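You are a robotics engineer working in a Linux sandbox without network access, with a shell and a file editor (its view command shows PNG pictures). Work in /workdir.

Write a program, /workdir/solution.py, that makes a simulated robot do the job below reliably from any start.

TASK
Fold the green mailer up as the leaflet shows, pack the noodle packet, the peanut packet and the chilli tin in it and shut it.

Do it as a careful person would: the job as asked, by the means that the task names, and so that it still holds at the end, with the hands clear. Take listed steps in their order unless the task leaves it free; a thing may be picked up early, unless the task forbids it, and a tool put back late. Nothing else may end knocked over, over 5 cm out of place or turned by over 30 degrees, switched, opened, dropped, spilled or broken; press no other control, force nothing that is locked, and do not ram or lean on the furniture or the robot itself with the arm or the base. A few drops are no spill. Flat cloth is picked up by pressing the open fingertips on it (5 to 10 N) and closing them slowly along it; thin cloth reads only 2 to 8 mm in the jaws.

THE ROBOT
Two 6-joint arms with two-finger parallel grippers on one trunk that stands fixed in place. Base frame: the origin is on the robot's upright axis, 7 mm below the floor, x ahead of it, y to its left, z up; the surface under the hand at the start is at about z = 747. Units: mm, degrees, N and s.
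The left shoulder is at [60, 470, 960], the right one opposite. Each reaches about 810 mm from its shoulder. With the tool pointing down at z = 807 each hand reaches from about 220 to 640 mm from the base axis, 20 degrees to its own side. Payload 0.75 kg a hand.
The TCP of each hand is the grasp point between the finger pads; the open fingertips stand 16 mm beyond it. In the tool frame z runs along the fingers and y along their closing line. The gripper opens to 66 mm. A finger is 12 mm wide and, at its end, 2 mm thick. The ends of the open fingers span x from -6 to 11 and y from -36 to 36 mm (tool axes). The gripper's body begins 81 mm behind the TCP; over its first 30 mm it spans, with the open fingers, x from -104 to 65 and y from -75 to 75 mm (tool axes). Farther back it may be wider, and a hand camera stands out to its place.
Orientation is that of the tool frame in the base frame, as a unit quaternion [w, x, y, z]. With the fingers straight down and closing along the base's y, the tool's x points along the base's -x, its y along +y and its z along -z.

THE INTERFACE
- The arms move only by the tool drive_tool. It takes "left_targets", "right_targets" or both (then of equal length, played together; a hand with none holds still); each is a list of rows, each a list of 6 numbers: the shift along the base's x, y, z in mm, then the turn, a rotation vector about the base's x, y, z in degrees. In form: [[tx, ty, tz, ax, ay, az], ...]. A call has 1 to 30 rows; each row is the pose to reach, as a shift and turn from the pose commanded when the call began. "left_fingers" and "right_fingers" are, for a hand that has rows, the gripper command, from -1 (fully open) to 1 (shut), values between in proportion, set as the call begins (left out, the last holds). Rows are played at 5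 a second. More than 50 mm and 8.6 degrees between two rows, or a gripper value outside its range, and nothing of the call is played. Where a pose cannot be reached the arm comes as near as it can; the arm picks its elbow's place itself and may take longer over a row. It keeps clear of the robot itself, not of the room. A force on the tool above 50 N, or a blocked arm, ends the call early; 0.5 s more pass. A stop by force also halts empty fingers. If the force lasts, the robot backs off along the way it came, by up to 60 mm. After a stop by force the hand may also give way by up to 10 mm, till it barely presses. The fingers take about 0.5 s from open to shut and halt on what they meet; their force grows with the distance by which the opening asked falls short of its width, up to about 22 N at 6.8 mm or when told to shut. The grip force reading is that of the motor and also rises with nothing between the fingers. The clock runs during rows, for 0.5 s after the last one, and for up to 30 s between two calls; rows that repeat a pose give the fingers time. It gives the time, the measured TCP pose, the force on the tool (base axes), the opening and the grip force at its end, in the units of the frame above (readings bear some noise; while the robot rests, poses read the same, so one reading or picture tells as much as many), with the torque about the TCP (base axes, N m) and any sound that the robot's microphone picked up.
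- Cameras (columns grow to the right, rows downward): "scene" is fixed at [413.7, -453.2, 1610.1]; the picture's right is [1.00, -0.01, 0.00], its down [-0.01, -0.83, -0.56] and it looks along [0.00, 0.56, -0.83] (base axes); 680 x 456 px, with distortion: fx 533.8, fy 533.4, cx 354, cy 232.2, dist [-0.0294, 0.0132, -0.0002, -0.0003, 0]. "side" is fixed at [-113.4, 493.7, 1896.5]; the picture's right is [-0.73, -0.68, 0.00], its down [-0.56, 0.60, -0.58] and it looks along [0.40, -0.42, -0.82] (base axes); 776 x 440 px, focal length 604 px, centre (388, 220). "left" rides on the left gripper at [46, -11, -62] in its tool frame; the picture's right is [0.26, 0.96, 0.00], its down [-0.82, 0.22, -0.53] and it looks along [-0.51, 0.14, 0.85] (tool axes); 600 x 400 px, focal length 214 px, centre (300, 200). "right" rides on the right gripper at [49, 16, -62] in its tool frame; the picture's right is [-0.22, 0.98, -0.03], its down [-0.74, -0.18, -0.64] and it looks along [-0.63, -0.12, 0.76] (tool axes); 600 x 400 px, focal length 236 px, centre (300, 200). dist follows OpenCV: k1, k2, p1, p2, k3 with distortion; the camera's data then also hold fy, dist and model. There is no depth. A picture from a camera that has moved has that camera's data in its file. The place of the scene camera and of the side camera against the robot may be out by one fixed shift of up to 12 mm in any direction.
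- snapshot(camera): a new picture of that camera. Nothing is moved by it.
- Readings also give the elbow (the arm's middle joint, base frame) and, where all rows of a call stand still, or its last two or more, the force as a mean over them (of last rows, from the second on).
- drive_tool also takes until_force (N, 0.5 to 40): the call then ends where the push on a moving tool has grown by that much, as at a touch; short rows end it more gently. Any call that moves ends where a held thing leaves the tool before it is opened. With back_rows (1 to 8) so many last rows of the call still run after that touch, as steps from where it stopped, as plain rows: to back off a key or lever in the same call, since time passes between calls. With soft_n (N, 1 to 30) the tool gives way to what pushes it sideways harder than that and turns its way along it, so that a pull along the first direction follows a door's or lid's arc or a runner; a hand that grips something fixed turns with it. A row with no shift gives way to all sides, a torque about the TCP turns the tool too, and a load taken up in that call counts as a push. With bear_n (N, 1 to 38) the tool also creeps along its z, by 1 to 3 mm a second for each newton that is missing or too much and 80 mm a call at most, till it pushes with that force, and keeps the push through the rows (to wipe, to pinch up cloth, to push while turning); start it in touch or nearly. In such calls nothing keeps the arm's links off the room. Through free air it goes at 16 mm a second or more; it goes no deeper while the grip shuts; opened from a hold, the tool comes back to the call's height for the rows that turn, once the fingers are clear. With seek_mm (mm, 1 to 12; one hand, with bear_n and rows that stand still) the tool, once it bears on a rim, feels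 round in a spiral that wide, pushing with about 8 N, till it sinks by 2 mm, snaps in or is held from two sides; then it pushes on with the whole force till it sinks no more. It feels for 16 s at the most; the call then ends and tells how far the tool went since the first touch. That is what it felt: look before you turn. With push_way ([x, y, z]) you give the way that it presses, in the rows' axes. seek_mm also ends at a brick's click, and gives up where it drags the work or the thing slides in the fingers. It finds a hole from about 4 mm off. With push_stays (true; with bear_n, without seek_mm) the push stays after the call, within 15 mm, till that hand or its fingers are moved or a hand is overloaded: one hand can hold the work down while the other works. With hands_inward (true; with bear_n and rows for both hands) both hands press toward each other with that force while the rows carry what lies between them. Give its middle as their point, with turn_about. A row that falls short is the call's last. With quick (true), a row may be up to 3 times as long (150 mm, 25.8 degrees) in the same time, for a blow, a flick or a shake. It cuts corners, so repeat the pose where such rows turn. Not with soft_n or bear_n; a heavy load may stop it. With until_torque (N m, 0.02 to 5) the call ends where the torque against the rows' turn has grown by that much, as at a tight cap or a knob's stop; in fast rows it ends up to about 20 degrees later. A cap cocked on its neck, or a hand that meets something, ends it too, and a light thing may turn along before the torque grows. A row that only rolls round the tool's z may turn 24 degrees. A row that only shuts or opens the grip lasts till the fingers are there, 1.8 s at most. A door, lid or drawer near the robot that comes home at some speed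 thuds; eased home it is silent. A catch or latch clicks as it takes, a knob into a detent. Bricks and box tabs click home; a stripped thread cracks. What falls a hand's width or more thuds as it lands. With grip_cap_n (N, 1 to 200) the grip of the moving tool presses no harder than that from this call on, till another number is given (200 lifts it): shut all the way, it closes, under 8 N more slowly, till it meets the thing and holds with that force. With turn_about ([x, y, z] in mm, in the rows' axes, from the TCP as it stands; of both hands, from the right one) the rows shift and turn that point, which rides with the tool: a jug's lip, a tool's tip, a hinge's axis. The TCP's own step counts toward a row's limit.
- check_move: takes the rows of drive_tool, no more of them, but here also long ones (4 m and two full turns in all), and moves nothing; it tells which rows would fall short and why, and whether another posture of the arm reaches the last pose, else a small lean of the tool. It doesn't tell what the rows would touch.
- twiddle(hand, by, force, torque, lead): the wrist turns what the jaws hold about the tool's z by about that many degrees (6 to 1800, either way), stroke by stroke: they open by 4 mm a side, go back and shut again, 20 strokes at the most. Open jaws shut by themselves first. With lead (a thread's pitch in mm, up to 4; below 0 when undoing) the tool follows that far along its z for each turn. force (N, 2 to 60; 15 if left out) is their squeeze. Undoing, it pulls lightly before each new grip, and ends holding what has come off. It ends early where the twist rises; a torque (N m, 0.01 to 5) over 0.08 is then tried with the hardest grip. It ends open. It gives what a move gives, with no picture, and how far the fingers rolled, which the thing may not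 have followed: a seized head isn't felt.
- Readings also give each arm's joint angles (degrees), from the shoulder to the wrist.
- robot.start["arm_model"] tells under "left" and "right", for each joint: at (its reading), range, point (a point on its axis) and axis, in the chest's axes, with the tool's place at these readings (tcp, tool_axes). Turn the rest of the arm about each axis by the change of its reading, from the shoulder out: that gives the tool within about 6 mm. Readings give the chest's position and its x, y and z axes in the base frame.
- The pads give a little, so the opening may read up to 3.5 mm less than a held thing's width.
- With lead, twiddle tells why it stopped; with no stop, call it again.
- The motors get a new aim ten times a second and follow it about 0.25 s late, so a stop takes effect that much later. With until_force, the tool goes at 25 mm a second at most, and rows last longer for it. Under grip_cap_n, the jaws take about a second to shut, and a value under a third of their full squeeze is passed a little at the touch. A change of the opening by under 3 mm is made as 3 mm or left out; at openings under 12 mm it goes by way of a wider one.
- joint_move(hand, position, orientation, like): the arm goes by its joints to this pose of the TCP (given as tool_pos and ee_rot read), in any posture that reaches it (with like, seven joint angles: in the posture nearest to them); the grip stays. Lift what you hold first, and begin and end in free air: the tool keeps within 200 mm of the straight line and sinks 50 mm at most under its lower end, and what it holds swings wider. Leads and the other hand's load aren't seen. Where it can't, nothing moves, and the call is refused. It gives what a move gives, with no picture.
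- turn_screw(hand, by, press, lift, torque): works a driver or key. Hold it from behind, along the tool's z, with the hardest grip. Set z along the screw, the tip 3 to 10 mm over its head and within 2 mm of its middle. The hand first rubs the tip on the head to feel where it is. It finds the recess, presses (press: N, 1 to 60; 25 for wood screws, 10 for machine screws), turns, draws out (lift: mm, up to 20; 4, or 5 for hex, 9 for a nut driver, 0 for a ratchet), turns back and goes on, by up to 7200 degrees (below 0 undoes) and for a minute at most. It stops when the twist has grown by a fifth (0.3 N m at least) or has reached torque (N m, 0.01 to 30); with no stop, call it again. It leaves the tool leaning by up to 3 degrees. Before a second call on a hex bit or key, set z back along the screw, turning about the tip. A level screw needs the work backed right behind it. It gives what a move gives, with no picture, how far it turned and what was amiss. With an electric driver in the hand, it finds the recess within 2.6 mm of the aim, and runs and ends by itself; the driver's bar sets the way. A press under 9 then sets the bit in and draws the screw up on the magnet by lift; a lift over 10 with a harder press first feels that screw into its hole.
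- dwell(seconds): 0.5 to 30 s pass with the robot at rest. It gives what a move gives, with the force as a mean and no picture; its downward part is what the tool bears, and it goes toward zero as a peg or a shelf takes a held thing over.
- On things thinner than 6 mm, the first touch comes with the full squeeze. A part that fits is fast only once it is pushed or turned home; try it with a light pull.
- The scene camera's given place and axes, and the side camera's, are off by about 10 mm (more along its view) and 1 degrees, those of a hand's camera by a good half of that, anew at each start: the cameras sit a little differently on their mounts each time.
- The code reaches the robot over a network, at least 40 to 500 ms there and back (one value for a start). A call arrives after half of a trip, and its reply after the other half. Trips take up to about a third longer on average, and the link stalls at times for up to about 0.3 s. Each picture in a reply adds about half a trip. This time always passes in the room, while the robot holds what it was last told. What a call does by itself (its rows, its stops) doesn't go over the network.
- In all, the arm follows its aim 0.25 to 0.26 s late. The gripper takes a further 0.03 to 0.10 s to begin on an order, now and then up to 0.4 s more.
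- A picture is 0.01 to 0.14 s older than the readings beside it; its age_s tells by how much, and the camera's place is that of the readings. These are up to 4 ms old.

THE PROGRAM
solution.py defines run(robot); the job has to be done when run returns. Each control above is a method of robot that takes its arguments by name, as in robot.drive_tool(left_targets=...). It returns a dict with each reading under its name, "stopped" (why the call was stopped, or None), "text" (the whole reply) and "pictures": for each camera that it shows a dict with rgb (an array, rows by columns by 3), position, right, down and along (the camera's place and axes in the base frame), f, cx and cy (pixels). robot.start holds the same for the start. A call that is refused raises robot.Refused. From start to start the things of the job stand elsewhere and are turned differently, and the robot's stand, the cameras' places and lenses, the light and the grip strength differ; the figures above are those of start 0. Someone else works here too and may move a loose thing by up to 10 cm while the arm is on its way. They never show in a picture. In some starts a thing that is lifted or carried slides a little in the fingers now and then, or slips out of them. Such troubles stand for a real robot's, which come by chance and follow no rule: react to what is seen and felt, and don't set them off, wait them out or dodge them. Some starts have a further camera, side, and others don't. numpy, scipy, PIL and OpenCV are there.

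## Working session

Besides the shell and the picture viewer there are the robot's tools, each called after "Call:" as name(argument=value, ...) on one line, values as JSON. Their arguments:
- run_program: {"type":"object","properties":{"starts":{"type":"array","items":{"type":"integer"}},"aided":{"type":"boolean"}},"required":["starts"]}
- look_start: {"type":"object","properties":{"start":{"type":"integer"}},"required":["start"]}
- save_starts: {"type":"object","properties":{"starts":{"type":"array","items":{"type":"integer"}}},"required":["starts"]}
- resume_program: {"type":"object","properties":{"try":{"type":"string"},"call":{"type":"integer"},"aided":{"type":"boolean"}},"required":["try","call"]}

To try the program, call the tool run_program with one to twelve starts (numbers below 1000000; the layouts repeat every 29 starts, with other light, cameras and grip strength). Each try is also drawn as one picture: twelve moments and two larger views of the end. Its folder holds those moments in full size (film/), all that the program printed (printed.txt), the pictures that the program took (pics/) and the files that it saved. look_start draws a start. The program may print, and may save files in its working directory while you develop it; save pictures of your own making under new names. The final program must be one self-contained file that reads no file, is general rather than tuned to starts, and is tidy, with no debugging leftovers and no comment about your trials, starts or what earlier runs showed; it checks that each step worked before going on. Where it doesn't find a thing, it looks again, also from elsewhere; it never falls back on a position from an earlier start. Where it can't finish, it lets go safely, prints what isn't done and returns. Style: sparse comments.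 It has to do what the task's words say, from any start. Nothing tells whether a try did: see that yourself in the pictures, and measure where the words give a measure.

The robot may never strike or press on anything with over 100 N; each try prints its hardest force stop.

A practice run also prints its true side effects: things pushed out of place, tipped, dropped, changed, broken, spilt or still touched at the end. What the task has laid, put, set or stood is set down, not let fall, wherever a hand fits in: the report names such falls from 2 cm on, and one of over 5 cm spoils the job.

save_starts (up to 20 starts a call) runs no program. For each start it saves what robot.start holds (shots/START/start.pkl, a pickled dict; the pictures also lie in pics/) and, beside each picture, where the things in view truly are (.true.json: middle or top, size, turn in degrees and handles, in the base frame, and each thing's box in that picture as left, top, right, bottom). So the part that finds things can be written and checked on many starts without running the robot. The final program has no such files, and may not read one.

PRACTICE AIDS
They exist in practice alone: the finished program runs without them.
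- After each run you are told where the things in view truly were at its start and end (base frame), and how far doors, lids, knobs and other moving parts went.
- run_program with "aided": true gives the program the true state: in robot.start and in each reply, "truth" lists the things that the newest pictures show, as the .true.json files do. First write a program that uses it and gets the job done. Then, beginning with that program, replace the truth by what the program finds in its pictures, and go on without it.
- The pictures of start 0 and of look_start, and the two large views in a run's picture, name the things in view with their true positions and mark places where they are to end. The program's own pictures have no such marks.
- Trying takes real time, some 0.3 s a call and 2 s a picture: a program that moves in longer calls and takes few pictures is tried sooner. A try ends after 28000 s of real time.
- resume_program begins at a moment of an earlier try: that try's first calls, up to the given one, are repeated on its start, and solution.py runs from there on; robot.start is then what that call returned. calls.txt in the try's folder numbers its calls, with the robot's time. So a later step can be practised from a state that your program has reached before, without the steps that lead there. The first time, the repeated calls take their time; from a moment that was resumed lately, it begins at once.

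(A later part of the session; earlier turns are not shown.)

Call:
run_program(starts=[37,42,45,52,25,2,57,58,59,61,65,68], aided=true)

```text
start 37: the program ran to its end; ended at 1453 s after 868 calls; force stops 1, the hardest at 54 N; side effects: goods board was pushed out of place; picture: runs/160_start37/film.png
truly, at the start (base frame, mm): green mailer middle [435.0, -279.0, 747.0], turned -98.0 degrees; noodle packet middle [402.0, 5.0, 764.0], turned -175.0 degrees; green mailer inside top [439.0, -279.0, 749.0], turned -98.0 degrees; peanut packet middle [404.0, 108.0, 763.0], turned -27.0 degrees; chilli tin middle [361.0, 186.0, 763.0], turned -172.0 degrees; green mailer front wall middle [348.0, -266.0, 747.0], turned to 0.0 degrees (shut 90.0, open 0.0); green mailer left front ear middle [366.0, -152.0, 747.0], turned to -0.0 degrees (shut 90.0, open 0.0); green mailer left outer wall middle [453.0, -155.0, 747.0], turned to -0.0 degrees (shut 90.0, open 0.0); green mailer right front ear middle [333.0, -380.0, 747.0], turned to -0.0 degrees (shut 90.0, open 0.0); green mailer left wall top middle [458.0, -120.0, 747.0], turned to 0.0 degrees (shut 90.0, open 0.0); green mailer right outer wall middle [417.0, -402.0, 747.0], turned to -0.0 degrees (shut 90.0, open 0.0); green mailer back wall middle [522.0, -291.0, 747.0], turned to -0.0 degrees (shut 90.0, open 0.0); green mailer left inner wall middle [463.0, -86.0, 747.0], turned to 0.0 degrees (shut 90.0, open 0.0); green mailer left back ear middle [537.0, -177.0, 747.0], turned to 0.0 degrees (shut 90.0, open 0.0); green mailer right wall top middle [412.0, -437.0, 747.0], turned to 0.0 degrees (shut 90.0, open 0.0); green mailer right back ear middle [504.0, -405.0, 747.0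], turned to 0.0 degrees (shut 90.0, open 0.0)
truly, at the end (base frame, mm): green mailer middle [451.0, -166.0, 747.0], turned -97.0 degrees; noodle packet middle [456.0, -165.0, 777.0], turned 83.0 degrees; green mailer inside top [455.0, -166.0, 749.0], turned -97.0 degrees; peanut packet middle [453.0, -138.0, 758.0], turned -6.0 degrees; chilli tin middle [448.0, -203.0, 758.0], turned 114.0 degrees; green mailer right wall top middle [441.0, -255.0, 811.0], turned to 79.6 degrees (shut 90.0, open 0.0); green mailer right front ear middle [410.0, -252.0, 778.0], turned to 89.5 degrees (shut 90.0, open 0.0); green mailer right outer wall middle [441.0, -259.0, 779.0], turned to 89.7 degrees (shut 90.0, open 0.0); green mailer right inner wall middle [442.0, -252.0, 781.0], turned to 100.2 degrees (shut 90.0, open 0.0); green mailer right lid wing middle [443.0, -245.0, 785.0], turned to 95.2 degrees (shut 90.0, open 0.0); green mailer right back ear middle [472.0, -259.0, 777.0], turned to 89.5 degrees (shut 90.0, open 0.0); small goods board middle [416.0, 233.0, 750.0], turned 20.0 degrees; green mailer lid middle [452.0, -166.0, 808.0], turned to 91.4 degrees (shut 90.0, open 0.0); green mailer front wall middle [395.0, -159.0, 779.0], turned to 89.3 degrees (shut 90.0, open 0.0); green mailer tuck flap middle [398.0, -160.0, 778.0], turned to 88.2 degrees (shut 90.0, open 0.0); green mailer back wall middle [507.0, -172.0, 779.0], turned to 91.1 degrees (shut 90.0, open 0.0)
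truly, parts that move: green mailer front wall turns from 90 (shut) to 0 (open) degrees: 0 at the start, -0.1 to 160.6 on the way, 89.3 at the end; green mailer left front ear turns from 90 (shut) to 0 (open) degrees: -0 at the start, -71.4 to 172 on the way, 89.8 at the end; green mailer left outer wall turns from 90 (shut) to 0 (open) degrees: -0 at the start, -0.1 to 91.1 on the way, 89.6 at the end; green mailer right front ear turns from 90 (shut) to 0 (open) degrees: -0 at the start, -71.4 to 172 on the way, 89.5 at the end; green mailer left wall top turns from 90 (shut) to 0 (open) degrees: 0 at the start, 0 to 98.3 on the way, 85.4 at the end; green mailer right outer wall turns from 90 (shut) to 0 (open) degrees: -0 at the start, -0.7 to 90.4 on the way, 89.7 at the end; green mailer back wall turns from 90 (shut) to 0 (open) degrees: -0 at the start, -0 to 91.2 on the way, 91.1 at the end; green mailer left inner wall turns from 90 (shut) to 0 (open) degrees: 0 at the start, 0 to 118.7 on the way, 94.5 at the end
no side camera
folding the front: the right hand was held off its way
folding the front: stopped in row 23 (right hand): the force on the tool passed its limit at 54 N (the readings are from after the stop); the commande
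folding the front: the left hand has no good hold
packing the chilli tin: the fingers lost their hold
packing the chilli tin: the fingers lost their hold
packing the chilli tin: the fingers lost their hold
packing the chilli tin: the fingers lost their hold
packing the chilli tin: the fingers lost their hold
marks 0:0 1:50 2:187 3:306 4:515 5:568 6:623 7:775 8:836 9:864 sim 1452 real 2534

start 42: the program ran to its end; ended at 363 s after 193 calls; force stops 0; side effects: none; picture: runs/160_start42/film.png
truly, at the start (base frame, mm): green mailer middle [422.0, -213.0, 745.0], turned -123.0 degrees; noodle packet middle [393.0, 122.0, 761.0], turned 150.0 degrees; green mailer inside top [425.0, -215.0, 747.0], turned -123.0 degrees; peanut packet middle [482.0, 99.0, 761.0], turned 68.0 degrees; chilli tin middle [546.0, 89.0, 760.0], turned 112.0 degrees; green mailer front wall middle [348.0, -165.0, 745.0], turned to 0.0 degrees (shut 90.0, open 0.0); green mailer right front ear middle [286.0, -262.0, 745.0], turned to -0.0 degrees (shut 90.0, open 0.0); green mailer right outer wall middle [354.0, -318.0, 745.0], turned to -0.0 degrees (shut 90.0, open 0.0); green mailer right wall top middle [335.0, -347.0, 745.0], turned to 0.0 degrees (shut 90.0, open 0.0); green mailer back wall middle [496.0, -261.0, 745.0], turned to -0.0 degrees (shut 90.0, open 0.0); green mailer right back ear middle [432.0, -356.0, 745.0], turned to 0.0 degrees (shut 90.0, open 0.0); green mailer right inner wall middle [316.0, -376.0, 745.0], turned to 0.0 degrees (shut 90.0, open 0.0); green mailer left front ear middle [411.0, -69.0, 745.0], turned to -0.0 degrees (shut 90.0, open 0.0); green mailer left outer wall middle [490.0, -108.0, 745.0], turned to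 -0.0 degrees (shut 90.0, open 0.0); green mailer left back ear middle [557.0, -163.0, 745.0], turned to 0.0 degrees (shut 90.0, open 0.0); green mailer left wall top middle [509.0, -79.0, 745.0], turned to 0.0 degrees (shut 90.0, open 0.0)
truly, at the end (base frame, mm): green mailer middle [361.0, -173.0, 746.0], turned -79.0 degrees; noodle packet middle [393.0, 122.0, 761.0], turned 150.0 degrees; green mailer inside top [365.0, -173.0, 747.0], turned -79.0 degrees; peanut packet middle [482.0, 99.0, 761.0], turned 68.0 degrees; chilli tin middle [546.0, 89.0, 760.0], turned 112.0 degrees; green mailer right inner wall middle [397.0, -364.0, 746.0], turned to -0.1 degrees (shut 90.0, open 0.0); green mailer right wall top middle [391.0, -330.0, 746.0], turned to 0.1 degrees (shut 90.0, open 0.0); green mailer right front ear middle [297.0, -302.0, 746.0], turned to -0.0 degrees (shut 90.0, open 0.0); green mailer right outer wall middle [384.0, -296.0, 746.0], turned to -0.0 degrees (shut 90.0, open 0.0); green mailer right back ear middle [468.0, -270.0, 746.0], turned to 0.0 degrees (shut 90.0, open 0.0); green mailer front wall middle [275.0, -190.0, 746.0], turned to -0.1 degrees (shut 90.0, open 0.0); green mailer right lid wing middle [553.0, -244.0, 746.0], turned to 0.1 degrees (shut 90.0, open 0.0); green mailer back wall middle [448.0, -157.0, 746.0], turned to 0.0 degrees (shut 90.0, open 0.0); napkin middle [642.0, 290.0, 760.0], its own corners [[677.0, 329.0, 763.0], [727.0, 201.0, 753.0], [583.0, 237.0, 745.0], [555.0, 384.0, 745.0]], 25% lying open; green mailer lid middle [533.0, -141.0, 746.0], turned to 0.1 degrees (shut 90.0, open 0.0); small goods board middle [474.0, 115.0, 748.0], turned -97.0 degrees
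truly, parts that move: green mailer front wall turns from 90 (shut) to 0 (open) degrees: 0 at the start, -0.1 to 0 on the way, -0.1 at the end; green mailer right front ear turns from 90 (shut) to 0 (open) degrees: -0 at the start, -0.1 to -0 on the way, -0 at the end; green mailer right outer wall turns from 90 (shut) to 0 (open) degrees: -0 at the start, -0.1 to -0 on the way, -0 at the end; green mailer right wall top turns from 90 (shut) to 0 (open) degrees: 0 at the start, 0 to 0.1 on the way, 0.1 at the end; green mailer back wall turns from 90 (shut) to 0 (open) degrees: -0 at the start, -0 to -0 on the way, 0 at the end; green mailer right back ear turns from 90 (shut) to 0 (open) degrees: 0 at the start, -0.1 to 0.1 on the way, 0 at the end; green mailer right inner wall turns from 90 (shut) to 0 (open) degrees: 0 at the start, -0.1 to 0 on the way, -0.1 at the end; green mailer left front ear turns from 90 (shut) to 0 (open) degrees: -0 at the start, -0 to 5.8 on the way, 0.7 at the end
no side camera
STUCK step 1: the right wing does not stay folded
marks 0:0 1:49 sim 362 real 514

start 45: the program ran to its end; ended at 1166 s after 590 calls; force stops 0; side effects: none; picture: runs/160_start45/film.png
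truly, at the start (base frame, mm): green mailer middle [333.0, -230.0, 742.0], turned -73.0 degrees; noodle packet middle [334.0, 107.0, 757.0], turned 95.0 degrees; green mailer inside top [337.0, -229.0, 743.0], turned -73.0 degrees; peanut packet middle [406.0, 78.0, 757.0], turned 6.0 degrees; chilli tin middle [490.0, 107.0, 757.0], turned 69.0 degrees; small goods board middle [415.0, 99.0, 745.0], turned -99.0 degrees; green mailer left inner wall middle [276.0, -44.0, 742.0], turned to 0.0 degrees (shut 90.0, open 0.0); green mailer left wall top middle [286.0, -77.0, 742.0], turned to 0.0 degrees (shut 90.0, open 0.0); green mailer left back ear middle [382.0, -95.0, 742.0], turned to 0.0 degrees (shut 90.0, open 0.0); green mailer left outer wall middle [297.0, -111.0, 742.0], turned to -0.0 degrees (shut 90.0, open 0.0); green mailer left lid wing middle [470.0, -78.0, 742.0], turned to 0.0 degrees (shut 90.0, open 0.0); green mailer back wall middle [417.0, -204.0, 742.0], turned to -0.0 degrees (shut 90.0, open 0.0); green mailer front wall middle [249.0, -256.0, 742.0], turned to 0.0 degrees (shut 90.0, open 0.0); green mailer right outer wall middle [370.0, -350.0, 742.0], turned to -0.0 degrees (shut 90.0, open 0.0); green mailer right back ear middle [450.0, -315.0, 742.0], turned to 0.0 degrees (shut 90.0, open 0.0); green mailer right front ear middle [284.0, -365.0, 742.0], turned to -0.0 degrees (shut 90.0, open 0.0)
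truly, at the end (base frame, mm): green mailer middle [365.0, -79.0, 742.0], turned -99.0 degrees; noodle packet middle [369.0, -88.0, 769.0], turned 82.0 degrees; green mailer inside top [369.0, -80.0, 743.0], turned -99.0 degrees; peanut packet middle [376.0, -53.0, 752.0], turned -7.0 degrees; green mailer right wall top middle [351.0, -168.0, 805.0], turned to 85.1 degrees (shut 90.0, open 0.0); green mailer right outer wall middle [351.0, -171.0, 774.0], turned to 89.6 degrees (shut 90.0, open 0.0); green mailer right inner wall middle [352.0, -164.0, 775.0], turned to 94.2 degrees (shut 90.0, open 0.0); green mailer right lid wing middle [354.0, -158.0, 779.0], turned to 95.0 degrees (shut 90.0, open 0.0); napkin middle [588.0, 261.0, 756.0], its own corners [[625.0, 299.0, 759.0], [670.0, 168.0, 749.0], [527.0, 211.0, 741.0], [506.0, 358.0, 741.0]], 25% lying open; green mailer lid middle [365.0, -79.0, 803.0], turned to 91.2 degrees (shut 90.0, open 0.0); green mailer back wall middle [420.0, -88.0, 774.0], turned to 91.2 degrees (shut 90.0, open 0.0); small goods board middle [415.0, 99.0, 745.0], turned -99.0 degrees; green mailer tuck flap middle [312.0, -71.0, 772.0], turned to 88.4 degrees (shut 90.0, open 0.0); green mailer front wall middle [309.0, -70.0, 773.0], turned to 89.2 degrees (shut 90.0, open 0.0)
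truly, parts that move: green mailer left inner wall turns from 90 (shut) to 0 (open) degrees: 0 at the start, 0 to 115.9 on the way, 93.3 at the end; green mailer left wall top turns from 90 (shut) to 0 (open) degrees: 0 at the start, 0 to 99 on the way, 86.7 at the end; green mailer left back ear turns from 90 (shut) to 0 (open) degrees: 0 at the start, -18.2 to 172 on the way, 89.7 at the end; green mailer left outer wall turns from 90 (shut) to 0 (open) degrees: -0 at the start, -0.1 to 90.5 on the way, 89.6 at the end; green mailer left lid wing turns from 90 (shut) to 0 (open) degrees: 0 at the start, 0 to 172 on the way, 95.3 at the end; green mailer back wall turns from 90 (shut) to 0 (open) degrees: -0 at the start, -0.1 to 91.2 on the way, 91.2 at the end; green mailer front wall turns from 90 (shut) to 0 (open) degrees: 0 at the start, 0 to 156.9 on the way, 89.2 at the end; green mailer right outer wall turns from 90 (shut) to 0 (open) degrees: -0 at the start, -0.4 to 90.5 on the way, 89.6 at the end
folding the front: the fingers lost their hold
marks 0:0 1:48 2:122 3:173 4:308 5:351 6:416 7:493 8:557 9:586 sim 1166 real 2072

start 52: the program ran to its end; ended at 550 s after 286 calls; force stops 0; side effects: none; picture: runs/160_start52/film.png
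truly, at the start (base frame, mm): green mailer middle [381.0, -203.0, 736.0], turned -108.0 degrees; noodle packet middle [372.0, 103.0, 752.0], turned 166.0 degrees; green mailer inside top [385.0, -205.0, 737.0], turned -108.0 degrees; peanut packet middle [482.0, 85.0, 751.0], turned 81.0 degrees; chilli tin middle [584.0, 59.0, 750.0], turned -57.0 degrees; small goods board middle [474.0, 94.0, 738.0], turned -107.0 degrees; green mailer left inner wall middle [440.0, -18.0, 736.0], turned to 0.0 degrees (shut 90.0, open 0.0); green mailer left front ear middle [333.0, -67.0, 736.0], turned to -0.0 degrees (shut 90.0, open 0.0); green mailer left wall top middle [430.0, -51.0, 736.0], turned to 0.0 degrees (shut 90.0, open 0.0); green mailer left outer wall middle [419.0, -84.0, 736.0], turned to -0.0 degrees (shut 90.0, open 0.0); green mailer front wall middle [298.0, -177.0, 736.0], turned to 0.0 degrees (shut 90.0, open 0.0); green mailer right outer wall middle [343.0, -322.0, 736.0], turned to -0.0 degrees (shut 90.0, open 0.0); green mailer right front ear middle [264.0, -286.0, 736.0], turned to -0.0 degrees (shut 90.0, open 0.0); green mailer back wall middle [465.0, -230.0, 736.0], turned to -0.0 degrees (shut 90.0, open 0.0); green mailer right wall top middle [332.0, -356.0, 736.0], turned to 0.0 degrees (shut 90.0, open 0.0); green mailer right back ear middle [429.0, -339.0, 736.0], turned to 0.0 degrees (shut 90.0, open 0.0)
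truly, at the end (base frame, mm): green mailer middle [418.0, -206.0, 736.0], turned -75.0 degrees; noodle packet middle [372.0, 103.0, 752.0], turned 166.0 degrees; green mailer inside top [422.0, -205.0, 737.0], turned -75.0 degrees; peanut packet middle [482.0, 85.0, 751.0], turned 81.0 degrees; chilli tin middle [584.0, 59.0, 750.0], turned -57.0 degrees; green mailer right front ear middle [386.0, -333.0, 765.0], turned to -11.9 degrees (shut 90.0, open 0.0); green mailer right lid wing middle [521.0, -288.0, 852.0], turned to 9.6 degrees (shut 90.0, open 0.0); green mailer right inner wall middle [467.0, -394.0, 736.0], turned to 0.0 degrees (shut 90.0, open 0.0); green mailer right wall top middle [459.0, -361.0, 736.0], turned to 0.0 degrees (shut 90.0, open 0.0); green mailer right outer wall middle [450.0, -327.0, 736.0], turned to 0.0 degrees (shut 90.0, open 0.0); green mailer right back ear middle [509.0, -301.0, 765.0], turned to -0.7 degrees (shut 90.0, open 0.0); green mailer front wall middle [362.0, -221.0, 767.0], turned to 86.7 degrees (shut 90.0, open 0.0); green mailer tuck flap middle [515.0, -181.0, 932.0], turned to 0.0 degrees (shut 90.0, open 0.0); green mailer lid middle [498.0, -185.0, 851.0], turned to 0.9 degrees (shut 90.0, open 0.0); green mailer back wall middle [480.0, -190.0, 766.0], turned to 76.9 degrees (shut 90.0, open 0.0); green mailer left front ear middle [327.0, -112.0, 765.0], turned to -14.1 degrees (shut 90.0, open 0.0)
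truly, parts that move: green mailer left inner wall turns from 90 (shut) to 0 (open) degrees: 0 at the start, 0 to 0.1 on the way, 0 at the end; green mailer left front ear turns from 90 (shut) to 0 (open) degrees: -0 at the start, -32.1 to 1.4 on the way, -14.1 at the end; green mailer left wall top turns from 90 (shut) to 0 (open) degrees: 0 at the start, 0 to 0.9 on the way, 0.9 at the end; green mailer left outer wall turns from 90 (shut) to 0 (open) degrees: -0 at the start, -0.1 to 2.7 on the way, -0 at the end; green mailer front wall turns from 90 (shut) to 0 (open) degrees: 0 at the start, 0 to 150.2 on the way, 86.7 at the end; green mailer right outer wall turns from 90 (shut) to 0 (open) degrees: -0 at the start, -0 to 0.1 on the way, 0 at the end; green mailer right front ear turns from 90 (shut) to 0 (open) degrees: -0 at the start, -30.2 to 0.1 on the way, -11.9 at the end; green mailer back wall turns from 90 (shut) to 0 (open) degrees: -0 at the start, -0.1 to 88.6 on the way, 76.9 at the end
folding the front: the fingers lost their hold
folding the front: the fingers lost their hold
folding the front: the fingers lost their hold
STUCK step 2: the front does not stay folded
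marks 0:0 1:48 2:174 sim 550 real 851

start 25: the program ran to its end; ended at 1003 s after 556 calls; force stops 0; side effects: none; picture: runs/160_start25/film.png
truly, at the start (base frame, mm): green mailer middle [323.0, -106.0, 742.0], turned -55.0 degrees; noodle packet middle [286.0, 214.0, 757.0], turned 95.0 degrees; green mailer inside top [326.0, -103.0, 744.0], turned -55.0 degrees; peanut packet middle [379.0, 185.0, 757.0], turned -117.0 degrees; chilli tin middle [454.0, 208.0, 756.0], turned -178.0 degrees; green mailer left outer wall middle [251.0, -3.0, 742.0], turned to -0.0 degrees (shut 90.0, open 0.0); green mailer left wall top middle [232.0, 26.0, 742.0], turned to 0.0 degrees (shut 90.0, open 0.0); green mailer left back ear middle [328.0, 38.0, 742.0], turned to 0.0 degrees (shut 90.0, open 0.0); green mailer left front ear middle [186.0, -61.0, 742.0], turned to -0.0 degrees (shut 90.0, open 0.0); napkin middle [476.0, 415.0, 757.0], its own corners [[508.0, 458.0, 759.0], [568.0, 333.0, 750.0], [421.0, 359.0, 741.0], [383.0, 502.0, 741.0]], 25% lying open; green mailer front wall middle [251.0, -156.0, 742.0], turned to 0.0 degrees (shut 90.0, open 0.0); green mailer back wall middle [395.0, -55.0, 742.0], turned to -0.0 degrees (shut 90.0, open 0.0); green mailer left inner wall middle [212.0, 54.0, 742.0], turned to 0.0 degrees (shut 90.0, open 0.0); green mailer left lid wing middle [406.0, 81.0, 742.0], turned to 0.0 degrees (shut 90.0, open 0.0); small goods board middle [376.0, 206.0, 745.0], turned -90.0 degrees; green mailer lid middle [466.0, -6.0, 742.0], turned to -0.0 degrees (shut 90.0, open 0.0)
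truly, at the end (base frame, mm): noodle packet middle [365.0, -72.0, 769.0], turned 79.0 degrees; peanut packet middle [371.0, -41.0, 752.0], turned 169.0 degrees; napkin middle [476.0, 415.0, 757.0], its own corners [[508.0, 458.0, 759.0], [568.0, 333.0, 750.0], [421.0, 359.0, 741.0], [383.0, 502.0, 741.0]], 25% lying open; small goods board middle [376.0, 205.0, 745.0], turned -90.0 degrees; green mailer right wall top middle [344.0, -154.0, 806.0], turned to 80.6 degrees (shut 90.0, open 0.0); green mailer right outer wall middle [343.0, -157.0, 774.0], turned to 89.6 degrees (shut 90.0, open 0.0); green mailer right inner wall middle [344.0, -150.0, 775.0], turned to 98.7 degrees (shut 90.0, open 0.0); green mailer right lid wing middle [346.0, -144.0, 780.0], turned to 95.6 degrees (shut 90.0, open 0.0); green mailer lid middle [361.0, -65.0, 803.0], turned to 91.2 degrees (shut 90.0, open 0.0); green mailer back wall middle [415.0, -76.0, 774.0], turned to 91.2 degrees (shut 90.0, open 0.0); green mailer tuck flap middle [307.0, -55.0, 772.0], turned to 88.4 degrees (shut 90.0, open 0.0); green mailer front wall middle [305.0, -55.0, 773.0], turned to 89.2 degrees (shut 90.0, open 0.0); green mailer left wall top middle [377.0, 23.0, 806.0], turned to 83.8 degrees (shut 90.0, open 0.0)
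truly, parts that move: green mailer left outer wall turns from 90 (shut) to 0 (open) degrees: -0 at the start, -0.1 to 90.5 on the way, 89.6 at the end; green mailer left wall top turns from 90 (shut) to 0 (open) degrees: 0 at the start, 0 to 96.5 on the way, 83.8 at the end; green mailer left back ear turns from 90 (shut) to 0 (open) degrees: 0 at the start, -49.5 to 172 on the way, 89.5 at the end; green mailer left front ear turns from 90 (shut) to 0 (open) degrees: -0 at the start, -72.7 to 172 on the way, 89.5 at the end; green mailer front wall turns from 90 (shut) to 0 (open) degrees: 0 at the start, 0 to 161 on the way, 89.2 at the end; green mailer back wall turns from 90 (shut) to 0 (open) degrees: -0 at the start, -0.1 to 91.2 on the way, 91.2 at the end; green mailer left inner wall turns from 90 (shut) to 0 (open) degrees: 0 at the start, 0 to 108.4 on the way, 95.5 at the end; green mailer left lid wing turns from 90 (shut) to 0 (open) degrees: 0 at the start, 0 to 172 on the way, 95.4 at the end
marks 0:0 1:60 2:149 3:188 4:282 5:321 6:382 7:460 8:524 9:552 sim 1003 real 1754

start 2: the program ran to its end; ended at 360 s after 203 calls; force stops 2, the hardest at 61 N; side effects: kit box right inner is still touched; picture: runs/160_start2/film.png
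truly, at the start (base frame, mm): green mailer middle [346.0, -75.0, 732.0], turned -108.0 degrees; noodle packet middle [377.0, 270.0, 748.0], turned 150.0 degrees; green mailer inside top [350.0, -76.0, 733.0], turned -108.0 degrees; peanut packet middle [474.0, 223.0, 747.0], turned 65.0 degrees; chilli tin middle [572.0, 212.0, 747.0], turned -169.0 degrees; small goods board middle [467.0, 245.0, 735.0], turned -102.0 degrees; green mailer front wall middle [263.0, -48.0, 732.0], turned to 0.0 degrees (shut 90.0, open 0.0); napkin middle [594.0, 448.0, 746.0], its own corners [[627.0, 489.0, 749.0], [682.0, 362.0, 739.0], [536.0, 393.0, 731.0], [504.0, 538.0, 731.0]], 25% lying open; green mailer left inner wall middle [406.0, 110.0, 732.0], turned to 0.0 degrees (shut 90.0, open 0.0); green mailer right front ear middle [228.0, -158.0, 732.0], turned to -0.0 degrees (shut 90.0, open 0.0); green mailer right outer wall middle [308.0, -194.0, 732.0], turned to -0.0 degrees (shut 90.0, open 0.0); green mailer left front ear middle [299.0, 61.0, 732.0], turned to -0.0 degrees (shut 90.0, open 0.0); green mailer left wall top middle [396.0, 77.0, 732.0], turned to 0.0 degrees (shut 90.0, open 0.0); green mailer right wall top middle [297.0, -227.0, 732.0], turned to 0.0 degrees (shut 90.0, open 0.0); green mailer back wall middle [430.0, -102.0, 732.0], turned to -0.0 degrees (shut 90.0, open 0.0); green mailer left outer wall middle [385.0, 44.0, 732.0], turned to -0.0 degrees (shut 90.0, open 0.0)
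truly, at the end (base frame, mm): green mailer middle [318.0, -324.0, 862.0], turned -136.0 degrees; noodle packet middle [377.0, 270.0, 748.0], turned 150.0 degrees; green mailer inside top [317.0, -325.0, 858.0], turned -136.0 degrees; peanut packet middle [474.0, 223.0, 747.0], turned 65.0 degrees; chilli tin middle [572.0, 212.0, 747.0], turned -169.0 degrees; green mailer right front ear middle [287.0, -417.0, 953.0], turned to 4.7 degrees (shut 90.0, open 0.0); green mailer front wall middle [365.0, -343.0, 911.0], turned to 77.3 degrees (shut 90.0, open 0.0); green mailer right outer wall middle [235.0, -404.0, 910.0], turned to -1.6 degrees (shut 90.0, open 0.0); green mailer right wall top middle [211.0, -426.0, 923.0], turned to -0.6 degrees (shut 90.0, open 0.0); green mailer right inner wall middle [187.0, -447.0, 936.0], turned to -0.4 degrees (shut 90.0, open 0.0); green mailer right lid wing middle [294.0, -485.0, 822.0], turned to -2.8 degrees (shut 90.0, open 0.0); green mailer lid middle [364.0, -417.0, 783.0], turned to 1.0 degrees (shut 90.0, open 0.0); green mailer back wall middle [312.0, -351.0, 804.0], turned to 90.0 degrees (shut 90.0, open 0.0); green mailer left front ear middle [442.0, -268.0, 884.0], turned to -38.1 degrees (shut 90.0, open 0.0); green mailer tuck flap middle [414.0, -480.0, 764.0], turned to 0.0 degrees (shut 90.0, open 0.0); green mailer left lid wing middle [435.0, -349.0, 747.0], turned to 9.8 degrees (shut 90.0, open 0.0)
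truly, parts that move: green mailer front wall turns from 90 (shut) to 0 (open) degrees: 0 at the start, 0 to 160.6 on the way, 77.3 at the end; green mailer left inner wall turns from 90 (shut) to 0 (open) degrees: 0 at the start, 0 to 13 on the way, 4 at the end; green mailer right front ear turns from 90 (shut) to 0 (open) degrees: -0 at the start, -71.5 to 34.9 on the way, 4.7 at the end; green mailer right outer wall turns from 90 (shut) to 0 (open) degrees: -0 at the start, -6.7 to 1 on the way, -1.6 at the end; green mailer left front ear turns from 90 (shut) to 0 (open) degrees: -0 at the start, -71.5 to 1.4 on the way, -38.1 at the end; green mailer left wall top turns from 90 (shut) to 0 (open) degrees: 0 at the start, 0 to 16.9 on the way, 7 at the end; green mailer right wall top turns from 90 (shut) to 0 (open) degrees: 0 at the start, -0.6 to 4.9 on the way, -0.6 at the end; green mailer back wall turns from 90 (shut) to 0 (open) degrees: -0 at the start, -0.1 to 90 on the way, 90 at the end
folding the right front ear: stopped in row 14 (right hand): the force on the tool passed its limit at 61 N (the readings are from after the stop); th
STUCK step 3: the mailer does not look as it should
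marks 0:0 1:54 2:129 3:170 sim 360 real 542

start 57: the program ran to its end; ended at 1104 s after 660 calls; force stops 0; side effects: none; picture: runs/160_start57/film.png
truly, at the start (base frame, mm): green mailer middle [452.0, -203.0, 747.0], turned -127.0 degrees; noodle packet middle [480.0, 137.0, 762.0], turned -133.0 degrees; green mailer inside top [455.0, -205.0, 748.0], turned -127.0 degrees; peanut packet middle [571.0, 129.0, 761.0], turned -131.0 degrees; chilli tin middle [640.0, 174.0, 762.0], turned 149.0 degrees; green mailer front wall middle [381.0, -150.0, 747.0], turned to 0.0 degrees (shut 90.0, open 0.0); green mailer right front ear middle [313.0, -243.0, 747.0], turned to -0.0 degrees (shut 90.0, open 0.0); green mailer right outer wall middle [377.0, -303.0, 747.0], turned to -0.0 degrees (shut 90.0, open 0.0); green mailer right wall top middle [356.0, -331.0, 747.0], turned to 0.0 degrees (shut 90.0, open 0.0); green mailer left front ear middle [451.0, -59.0, 747.0], turned to -0.0 degrees (shut 90.0, open 0.0); green mailer right inner wall middle [336.0, -358.0, 747.0], turned to 0.0 degrees (shut 90.0, open 0.0); green mailer back wall middle [522.0, -255.0, 747.0], turned to -0.0 degrees (shut 90.0, open 0.0); green mailer right back ear middle [452.0, -347.0, 747.0], turned to 0.0 degrees (shut 90.0, open 0.0); green mailer left outer wall middle [526.0, -102.0, 747.0], turned to -0.0 degrees (shut 90.0, open 0.0); green mailer left wall top middle [547.0, -74.0, 747.0], turned to 0.0 degrees (shut 90.0, open 0.0); green mailer left back ear middle [590.0, -162.0, 747.0], turned to 0.0 degrees (shut 90.0, open 0.0)
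truly, at the end (base frame, mm): green mailer middle [391.0, -100.0, 747.0], turned -98.0 degrees; noodle packet middle [396.0, -104.0, 775.0], turned -99.0 degrees; peanut packet middle [401.0, -74.0, 757.0], turned 179.0 degrees; green mailer right wall top middle [379.0, -189.0, 811.0], turned to 81.2 degrees (shut 90.0, open 0.0); green mailer right outer wall middle [379.0, -192.0, 779.0], turned to 89.6 degrees (shut 90.0, open 0.0); green mailer right inner wall middle [379.0, -185.0, 780.0], turned to 98.1 degrees (shut 90.0, open 0.0); green mailer right lid wing middle [381.0, -179.0, 784.0], turned to 94.1 degrees (shut 90.0, open 0.0); green mailer lid middle [391.0, -100.0, 808.0], turned to 91.2 degrees (shut 90.0, open 0.0); green mailer front wall middle [335.0, -92.0, 778.0], turned to 89.2 degrees (shut 90.0, open 0.0); green mailer tuck flap middle [338.0, -92.0, 777.0], turned to 88.4 degrees (shut 90.0, open 0.0); green mailer back wall middle [447.0, -107.0, 779.0], turned to 91.2 degrees (shut 90.0, open 0.0); napkin middle [698.0, 334.0, 761.0], its own corners [[734.0, 372.0, 764.0], [780.0, 242.0, 754.0], [637.0, 283.0, 746.0], [615.0, 431.0, 746.0]], 25% lying open; small goods board middle [563.0, 141.0, 749.0], turned -74.0 degrees
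truly, parts that move: green mailer front wall turns from 90 (shut) to 0 (open) degrees: 0 at the start, -0.1 to 152.9 on the way, 89.2 at the end; green mailer right front ear turns from 90 (shut) to 0 (open) degrees: -0 at the start, -39.5 to 172 on the way, 89.5 at the end; green mailer right outer wall turns from 90 (shut) to 0 (open) degrees: -0 at the start, -0.4 to 90.5 on the way, 89.6 at the end; green mailer right wall top turns from 90 (shut) to 0 (open) degrees: 0 at the start, -0.4 to 99 on the way, 81.2 at the end; green mailer left front ear turns from 90 (shut) to 0 (open) degrees: -0 at the start, -44.3 to 172 on the way, 89.5 at the end; green mailer right inner wall turns from 90 (shut) to 0 (open) degrees: 0 at the start, -0.3 to 114.4 on the way, 98.1 at the end; green mailer back wall turns from 90 (shut) to 0 (open) degrees: -0 at the start, -0.1 to 91.2 on the way, 91.2 at the end; green mailer right back ear turns from 90 (shut) to 0 (open) degrees: 0 at the start, -12.5 to 172 on the way, 89.5 at the end
marks 0:0 1:53 2:191 3:231 4:362 5:422 6:479 7:558 8:621 9:655 sim 1104 real 2038

start 58: the program ran to its end; ended at 909 s after 506 calls; force stops 0; side effects: none; picture: runs/160_start58/film.png
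truly, at the start (base frame, mm): green mailer middle [368.0, -96.0, 749.0], turned -99.0 degrees; noodle packet middle [299.0, 245.0, 764.0], turned 94.0 degrees; green mailer inside top [372.0, -96.0, 750.0], turned -99.0 degrees; peanut packet middle [365.0, 238.0, 764.0], turned 97.0 degrees; chilli tin middle [504.0, 223.0, 764.0], turned 102.0 degrees; green mailer front wall middle [282.0, -81.0, 749.0], turned to 0.0 degrees (shut 90.0, open 0.0); small goods board middle [394.0, 239.0, 751.0], turned -87.0 degrees; green mailer back wall middle [455.0, -110.0, 749.0], turned to -0.0 degrees (shut 90.0, open 0.0); green mailer right outer wall middle [348.0, -219.0, 749.0], turned to -0.0 degrees (shut 90.0, open 0.0); green mailer right front ear middle [264.0, -195.0, 749.0], turned to -0.0 degrees (shut 90.0, open 0.0); green mailer left outer wall middle [389.0, 28.0, 749.0], turned to -0.0 degrees (shut 90.0, open 0.0); green mailer left front ear middle [302.0, 32.0, 749.0], turned to -0.0 degrees (shut 90.0, open 0.0); green mailer right wall top middle [342.0, -253.0, 749.0], turned to 0.0 degrees (shut 90.0, open 0.0); green mailer right back ear middle [435.0, -223.0, 749.0], turned to 0.0 degrees (shut 90.0, open 0.0); green mailer left inner wall middle [400.0, 96.0, 749.0], turned to 0.0 degrees (shut 90.0, open 0.0); green mailer left back ear middle [472.0, 3.0, 749.0], turned to 0.0 degrees (shut 90.0, open 0.0)
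truly, at the end (base frame, mm): green mailer middle [380.0, -39.0, 749.0], turned -105.0 degrees; noodle packet middle [384.0, -45.0, 776.0], turned 75.0 degrees; green mailer inside top [384.0, -40.0, 750.0], turned -105.0 degrees; peanut packet middle [392.0, -14.0, 758.0], turned -14.0 degrees; chilli tin middle [377.0, -77.0, 759.0], turned 60.0 degrees; napkin middle [540.0, 464.0, 763.0], its own corners [[568.0, 508.0, 766.0], [637.0, 389.0, 756.0], [489.0, 403.0, 748.0], [440.0, 543.0, 748.0]], 25% lying open; small goods board middle [394.0, 239.0, 751.0], turned -87.0 degrees; green mailer right wall top middle [357.0, -127.0, 812.0], turned to 81.9 degrees (shut 90.0, open 0.0); green mailer right back ear middle [387.0, -134.0, 779.0], turned to 89.5 degrees (shut 90.0, open 0.0); green mailer right outer wall middle [356.0, -130.0, 781.0], turned to 89.6 degrees (shut 90.0, open 0.0); green mailer right inner wall middle [358.0, -123.0, 782.0], turned to 97.4 degrees (shut 90.0, open 0.0); green mailer right lid wing middle [361.0, -117.0, 787.0], turned to 95.3 degrees (shut 90.0, open 0.0); green mailer right front ear middle [326.0, -118.0, 779.0], turned to 89.5 degrees (shut 90.0, open 0.0); green mailer lid middle [381.0, -40.0, 810.0], turned to 90.7 degrees (shut 90.0, open 0.0); green mailer left wall top middle [403.0, 48.0, 813.0], turned to 75.6 degrees (shut 90.0, open 0.0); green mailer left front ear middle [373.0, 56.0, 779.0], turned to 89.7 degrees (shut 90.0, open 0.0)
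truly, parts that move: green mailer front wall turns from 90 (shut) to 0 (open) degrees: 0 at the start, 0 to 149.1 on the way, 89.4 at the end; green mailer back wall turns from 90 (shut) to 0 (open) degrees: -0 at the start, -0.1 to 91.2 on the way, 90.9 at the end; green mailer right outer wall turns from 90 (shut) to 0 (open) degrees: -0 at the start, -0.5 to 90.4 on the way, 89.6 at the end; green mailer right front ear turns from 90 (shut) to 0 (open) degrees: -0 at the start, -24.8 to 172 on the way, 89.5 at the end; green mailer left outer wall turns from 90 (shut) to 0 (open) degrees: -0 at the start, -0.1 to 90.7 on the way, 89.7 at the end; green mailer left front ear turns from 90 (shut) to 0 (open) degrees: -0 at the start, -36.1 to 172 on the way, 89.7 at the end; green mailer right wall top turns from 90 (shut) to 0 (open) degrees: 0 at the start, 0 to 99.1 on the way, 81.9 at the end; green mailer right back ear turns from 90 (shut) to 0 (open) degrees: 0 at the start, -11.5 to 172 on the way, 89.5 at the end
no side camera
marks 0:0 1:50 2:114 3:153 4:244 5:293 6:344 7:418 8:472 9:502 sim 909 real 1632

start 59: the program ran to its end; ended at 955 s after 560 calls; force stops 0; side effects: none; picture: runs/160_start59/film.png
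truly, at the start (base frame, mm): green mailer middle [324.0, -142.0, 749.0], turned -89.0 degrees; noodle packet middle [339.0, 163.0, 764.0], turned 76.0 degrees; green mailer inside top [328.0, -142.0, 751.0], turned -89.0 degrees; peanut packet middle [436.0, 159.0, 763.0], turned 75.0 degrees; chilli tin middle [524.0, 127.0, 764.0], turned -170.0 degrees; green mailer left inner wall middle [322.0, 52.0, 749.0], turned to 0.0 degrees (shut 90.0, open 0.0); small goods board middle [426.0, 148.0, 752.0], turned -108.0 degrees; green mailer left wall top middle [322.0, 18.0, 749.0], turned to 0.0 degrees (shut 90.0, open 0.0); green mailer left outer wall middle [323.0, -17.0, 749.0], turned to -0.0 degrees (shut 90.0, open 0.0); green mailer left back ear middle [410.0, -26.0, 749.0], turned to 0.0 degrees (shut 90.0, open 0.0); green mailer front wall middle [236.0, -143.0, 749.0], turned to 0.0 degrees (shut 90.0, open 0.0); green mailer left front ear middle [236.0, -28.0, 749.0], turned to -0.0 degrees (shut 90.0, open 0.0); green mailer back wall middle [412.0, -141.0, 749.0], turned to -0.0 degrees (shut 90.0, open 0.0); green mailer right front ear middle [238.0, -258.0, 749.0], turned to -0.0 degrees (shut 90.0, open 0.0); green mailer left lid wing middle [498.0, -35.0, 749.0], turned to 0.0 degrees (shut 90.0, open 0.0); green mailer right outer wall middle [325.0, -267.0, 749.0], turned to -0.0 degrees (shut 90.0, open 0.0)
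truly, at the end (base frame, mm): green mailer middle [364.0, -67.0, 749.0], turned -101.0 degrees; noodle packet middle [368.0, -78.0, 777.0], turned 80.0 degrees; green mailer inside top [368.0, -68.0, 751.0], turned -101.0 degrees; peanut packet middle [375.0, -42.0, 759.0], turned -7.0 degrees; chilli tin middle [360.0, -107.0, 760.0], turned 180.0 degrees; napkin middle [515.0, 369.0, 764.0], its own corners [[545.0, 412.0, 767.0], [609.0, 290.0, 757.0], [462.0, 310.0, 749.0], [418.0, 452.0, 749.0]], 25% lying open; green mailer right wall top middle [346.0, -155.0, 813.0], turned to 82.6 degrees (shut 90.0, open 0.0); green mailer right outer wall middle [346.0, -159.0, 781.0], turned to 89.6 degrees (shut 90.0, open 0.0); green mailer right inner wall middle [347.0, -152.0, 782.0], turned to 96.7 degrees (shut 90.0, open 0.0); green mailer right lid wing middle [350.0, -145.0, 787.0], turned to 95.4 degrees (shut 90.0, open 0.0); small goods board middle [426.0, 148.0, 752.0], turned -108.0 degrees; green mailer lid middle [364.0, -67.0, 810.0], turned to 91.5 degrees (shut 90.0, open 0.0); green mailer back wall middle [419.0, -78.0, 781.0], turned to 91.0 degrees (shut 90.0, open 0.0); green mailer tuck flap middle [311.0, -57.0, 780.0], turned to 88.1 degrees (shut 90.0, open 0.0); green mailer front wall middle [308.0, -56.0, 781.0], turned to 89.4 degrees (shut 90.0, open 0.0); green mailer left wall top middle [381.0, 22.0, 813.0], turned to 80.6 degrees (shut 90.0, open 0.0)
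truly, parts that move: green mailer left inner wall turns from 90 (shut) to 0 (open) degrees: 0 at the start, 0 to 112.7 on the way, 98.7 at the end; green mailer left wall top turns from 90 (shut) to 0 (open) degrees: 0 at the start, 0 to 87.1 on the way, 80.6 at the end; green mailer left outer wall turns from 90 (shut) to 0 (open) degrees: -0 at the start, -0.1 to 90.5 on the way, 89.6 at the end; green mailer left back ear turns from 90 (shut) to 0 (open) degrees: 0 at the start, -22.9 to 172 on the way, 89.8 at the end; green mailer front wall turns from 90 (shut) to 0 (open) degrees: 0 at the start, 0 to 160.8 on the way, 89.4 at the end; green mailer left front ear turns from 90 (shut) to 0 (open) degrees: -0 at the start, -71.9 to 172 on the way, 89.9 at the end; green mailer back wall turns from 90 (shut) to 0 (open) degrees: -0 at the start, -0.1 to 91.2 on the way, 91 at the end; green mailer right front ear turns from 90 (shut) to 0 (open) degrees: -0 at the start, -71.9 to 172 on the way, 89.5 at the end
marks 0:0 1:51 2:125 3:166 4:268 5:307 6:374 7:451 8:527 9:555 sim 954 real 1793

start 61: the program ran to its end; ended at 117 s after 65 calls; force stops 0; side effects: none; picture: runs/160_start61/film.png
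truly, at the start (base frame, mm): green mailer middle [305.0, -159.0, 749.0], turned -121.0 degrees; noodle packet middle [272.0, 205.0, 765.0], turned -88.0 degrees; green mailer inside top [309.0, -161.0, 750.0], turned -121.0 degrees; peanut packet middle [359.0, 205.0, 764.0], turned 47.0 degrees; chilli tin middle [469.0, 165.0, 764.0], turned 54.0 degrees; green mailer back wall middle [381.0, -205.0, 749.0], turned to -0.0 degrees (shut 90.0, open 0.0); green mailer left outer wall middle [370.0, -52.0, 749.0], turned to -0.0 degrees (shut 90.0, open 0.0); green mailer front wall middle [230.0, -114.0, 749.0], turned to 0.0 degrees (shut 90.0, open 0.0); green mailer left back ear middle [439.0, -105.0, 749.0], turned to 0.0 degrees (shut 90.0, open 0.0); green mailer left front ear middle [291.0, -16.0, 749.0], turned to -0.0 degrees (shut 90.0, open 0.0); green mailer left wall top middle [388.0, -22.0, 749.0], turned to 0.0 degrees (shut 90.0, open 0.0); green mailer right outer wall middle [241.0, -266.0, 749.0], turned to -0.0 degrees (shut 90.0, open 0.0); green mailer left inner wall middle [406.0, 7.0, 749.0], turned to 0.0 degrees (shut 90.0, open 0.0); green mailer right back ear middle [320.0, -302.0, 749.0], turned to 0.0 degrees (shut 90.0, open 0.0); green mailer right front ear middle [172.0, -213.0, 749.0], turned to -0.0 degrees (shut 90.0, open 0.0); green mailer lid middle [455.0, -249.0, 749.0], turned to -0.0 degrees (shut 90.0, open 0.0)
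truly, at the end (base frame, mm): green mailer middle [280.0, -161.0, 749.0], turned -109.0 degrees; noodle packet middle [272.0, 205.0, 765.0], turned -88.0 degrees; green mailer inside top [284.0, -162.0, 751.0], turned -109.0 degrees; peanut packet middle [359.0, 205.0, 764.0], turned 47.0 degrees; chilli tin middle [469.0, 165.0, 764.0], turned 54.0 degrees; napkin middle [477.0, 407.0, 763.0], its own corners [[508.0, 450.0, 766.0], [571.0, 327.0, 756.0], [424.0, 348.0, 748.0], [382.0, 491.0, 748.0]], 25% lying open; green mailer right lid wing middle [411.0, -317.0, 749.0], turned to 0.0 degrees (shut 90.0, open 0.0); green mailer right back ear middle [325.0, -298.0, 749.0], turned to 0.0 degrees (shut 90.0, open 0.0); green mailer right inner wall middle [217.0, -344.0, 749.0], turned to 0.0 degrees (shut 90.0, open 0.0); green mailer right wall top middle [228.0, -312.0, 749.0], turned to 0.0 degrees (shut 90.0, open 0.0); green mailer right outer wall middle [240.0, -279.0, 749.0], turned to 0.0 degrees (shut 90.0, open 0.0); green mailer lid middle [445.0, -218.0, 749.0], turned to 0.0 degrees (shut 90.0, open 0.0); small goods board middle [361.0, 191.0, 752.0], turned -99.0 degrees; green mailer back wall middle [364.0, -190.0, 749.0], turned to -0.0 degrees (shut 90.0, open 0.0); green mailer tuck flap middle [524.0, -245.0, 749.0], turned to 0.0 degrees (shut 90.0, open 0.0); green mailer right front ear middle [161.0, -241.0, 749.0], turned to 0.0 degrees (shut 90.0, open 0.0)
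truly, parts that move: green mailer back wall turns from 90 (shut) to 0 (open) degrees: -0 at the start, -0 to -0 on the way, -0 at the end; green mailer left outer wall turns from 90 (shut) to 0 (open) degrees: -0 at the start, -0 to -0 on the way, 0 at the end; green mailer front wall turns from 90 (shut) to 0 (open) degrees: 0 at the start, 0 to 0 on the way, -0 at the end; green mailer left back ear turns from 90 (shut) to 0 (open) degrees: 0 at the start, 0 to 0 on the way, 0 at the end; green mailer left front ear turns from 90 (shut) to 0 (open) degrees: -0 at the start, -0 to -0 on the way, 0 at the end; green mailer left wall top turns from 90 (shut) to 0 (open) degrees: 0 at the start, 0 to 0 on the way, -0 at the end; green mailer right outer wall turns from 90 (shut) to 0 (open) degrees: -0 at the start, -0 to -0 on the way, 0 at the end; green mailer left inner wall turns from 90 (shut) to 0 (open) degrees: 0 at the start, 0 to 0 on the way, 0 at the end
STUCK step 1: row 5 (row 5: the arm would meet the robot's body; short by 14.0 mm and 1.0 degrees)
marks 0:0 1:51 sim 117 real 119

start 65: the program ran to its end; ended at 950 s after 495 calls; force stops 0; side effects: none; picture: runs/160_start65/film.png
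truly, at the start (base frame, mm): green mailer middle [318.0, -106.0, 739.0], turned -94.0 degrees; noodle packet middle [424.0, 191.0, 755.0], turned -132.0 degrees; green mailer inside top [322.0, -106.0, 741.0], turned -94.0 degrees; peanut packet middle [513.0, 179.0, 755.0], turned 45.0 degrees; chilli tin middle [569.0, 147.0, 754.0], turned 9.0 degrees; green mailer back wall middle [406.0, -111.0, 739.0], turned to -0.0 degrees (shut 90.0, open 0.0); green mailer front wall middle [231.0, -100.0, 739.0], turned to 0.0 degrees (shut 90.0, open 0.0); green mailer left outer wall middle [326.0, 19.0, 739.0], turned to -0.0 degrees (shut 90.0, open 0.0); green mailer left back ear middle [412.0, 4.0, 739.0], turned to 0.0 degrees (shut 90.0, open 0.0); green mailer right outer wall middle [310.0, -230.0, 739.0], turned to -0.0 degrees (shut 90.0, open 0.0); green mailer right back ear middle [397.0, -226.0, 739.0], turned to 0.0 degrees (shut 90.0, open 0.0); green mailer left front ear middle [239.0, 15.0, 739.0], turned to -0.0 degrees (shut 90.0, open 0.0); green mailer left wall top middle [329.0, 54.0, 739.0], turned to 0.0 degrees (shut 90.0, open 0.0); green mailer lid middle [493.0, -117.0, 739.0], turned to -0.0 degrees (shut 90.0, open 0.0); green mailer right front ear middle [224.0, -215.0, 739.0], turned to -0.0 degrees (shut 90.0, open 0.0); green mailer right wall top middle [308.0, -265.0, 739.0], turned to 0.0 degrees (shut 90.0, open 0.0)
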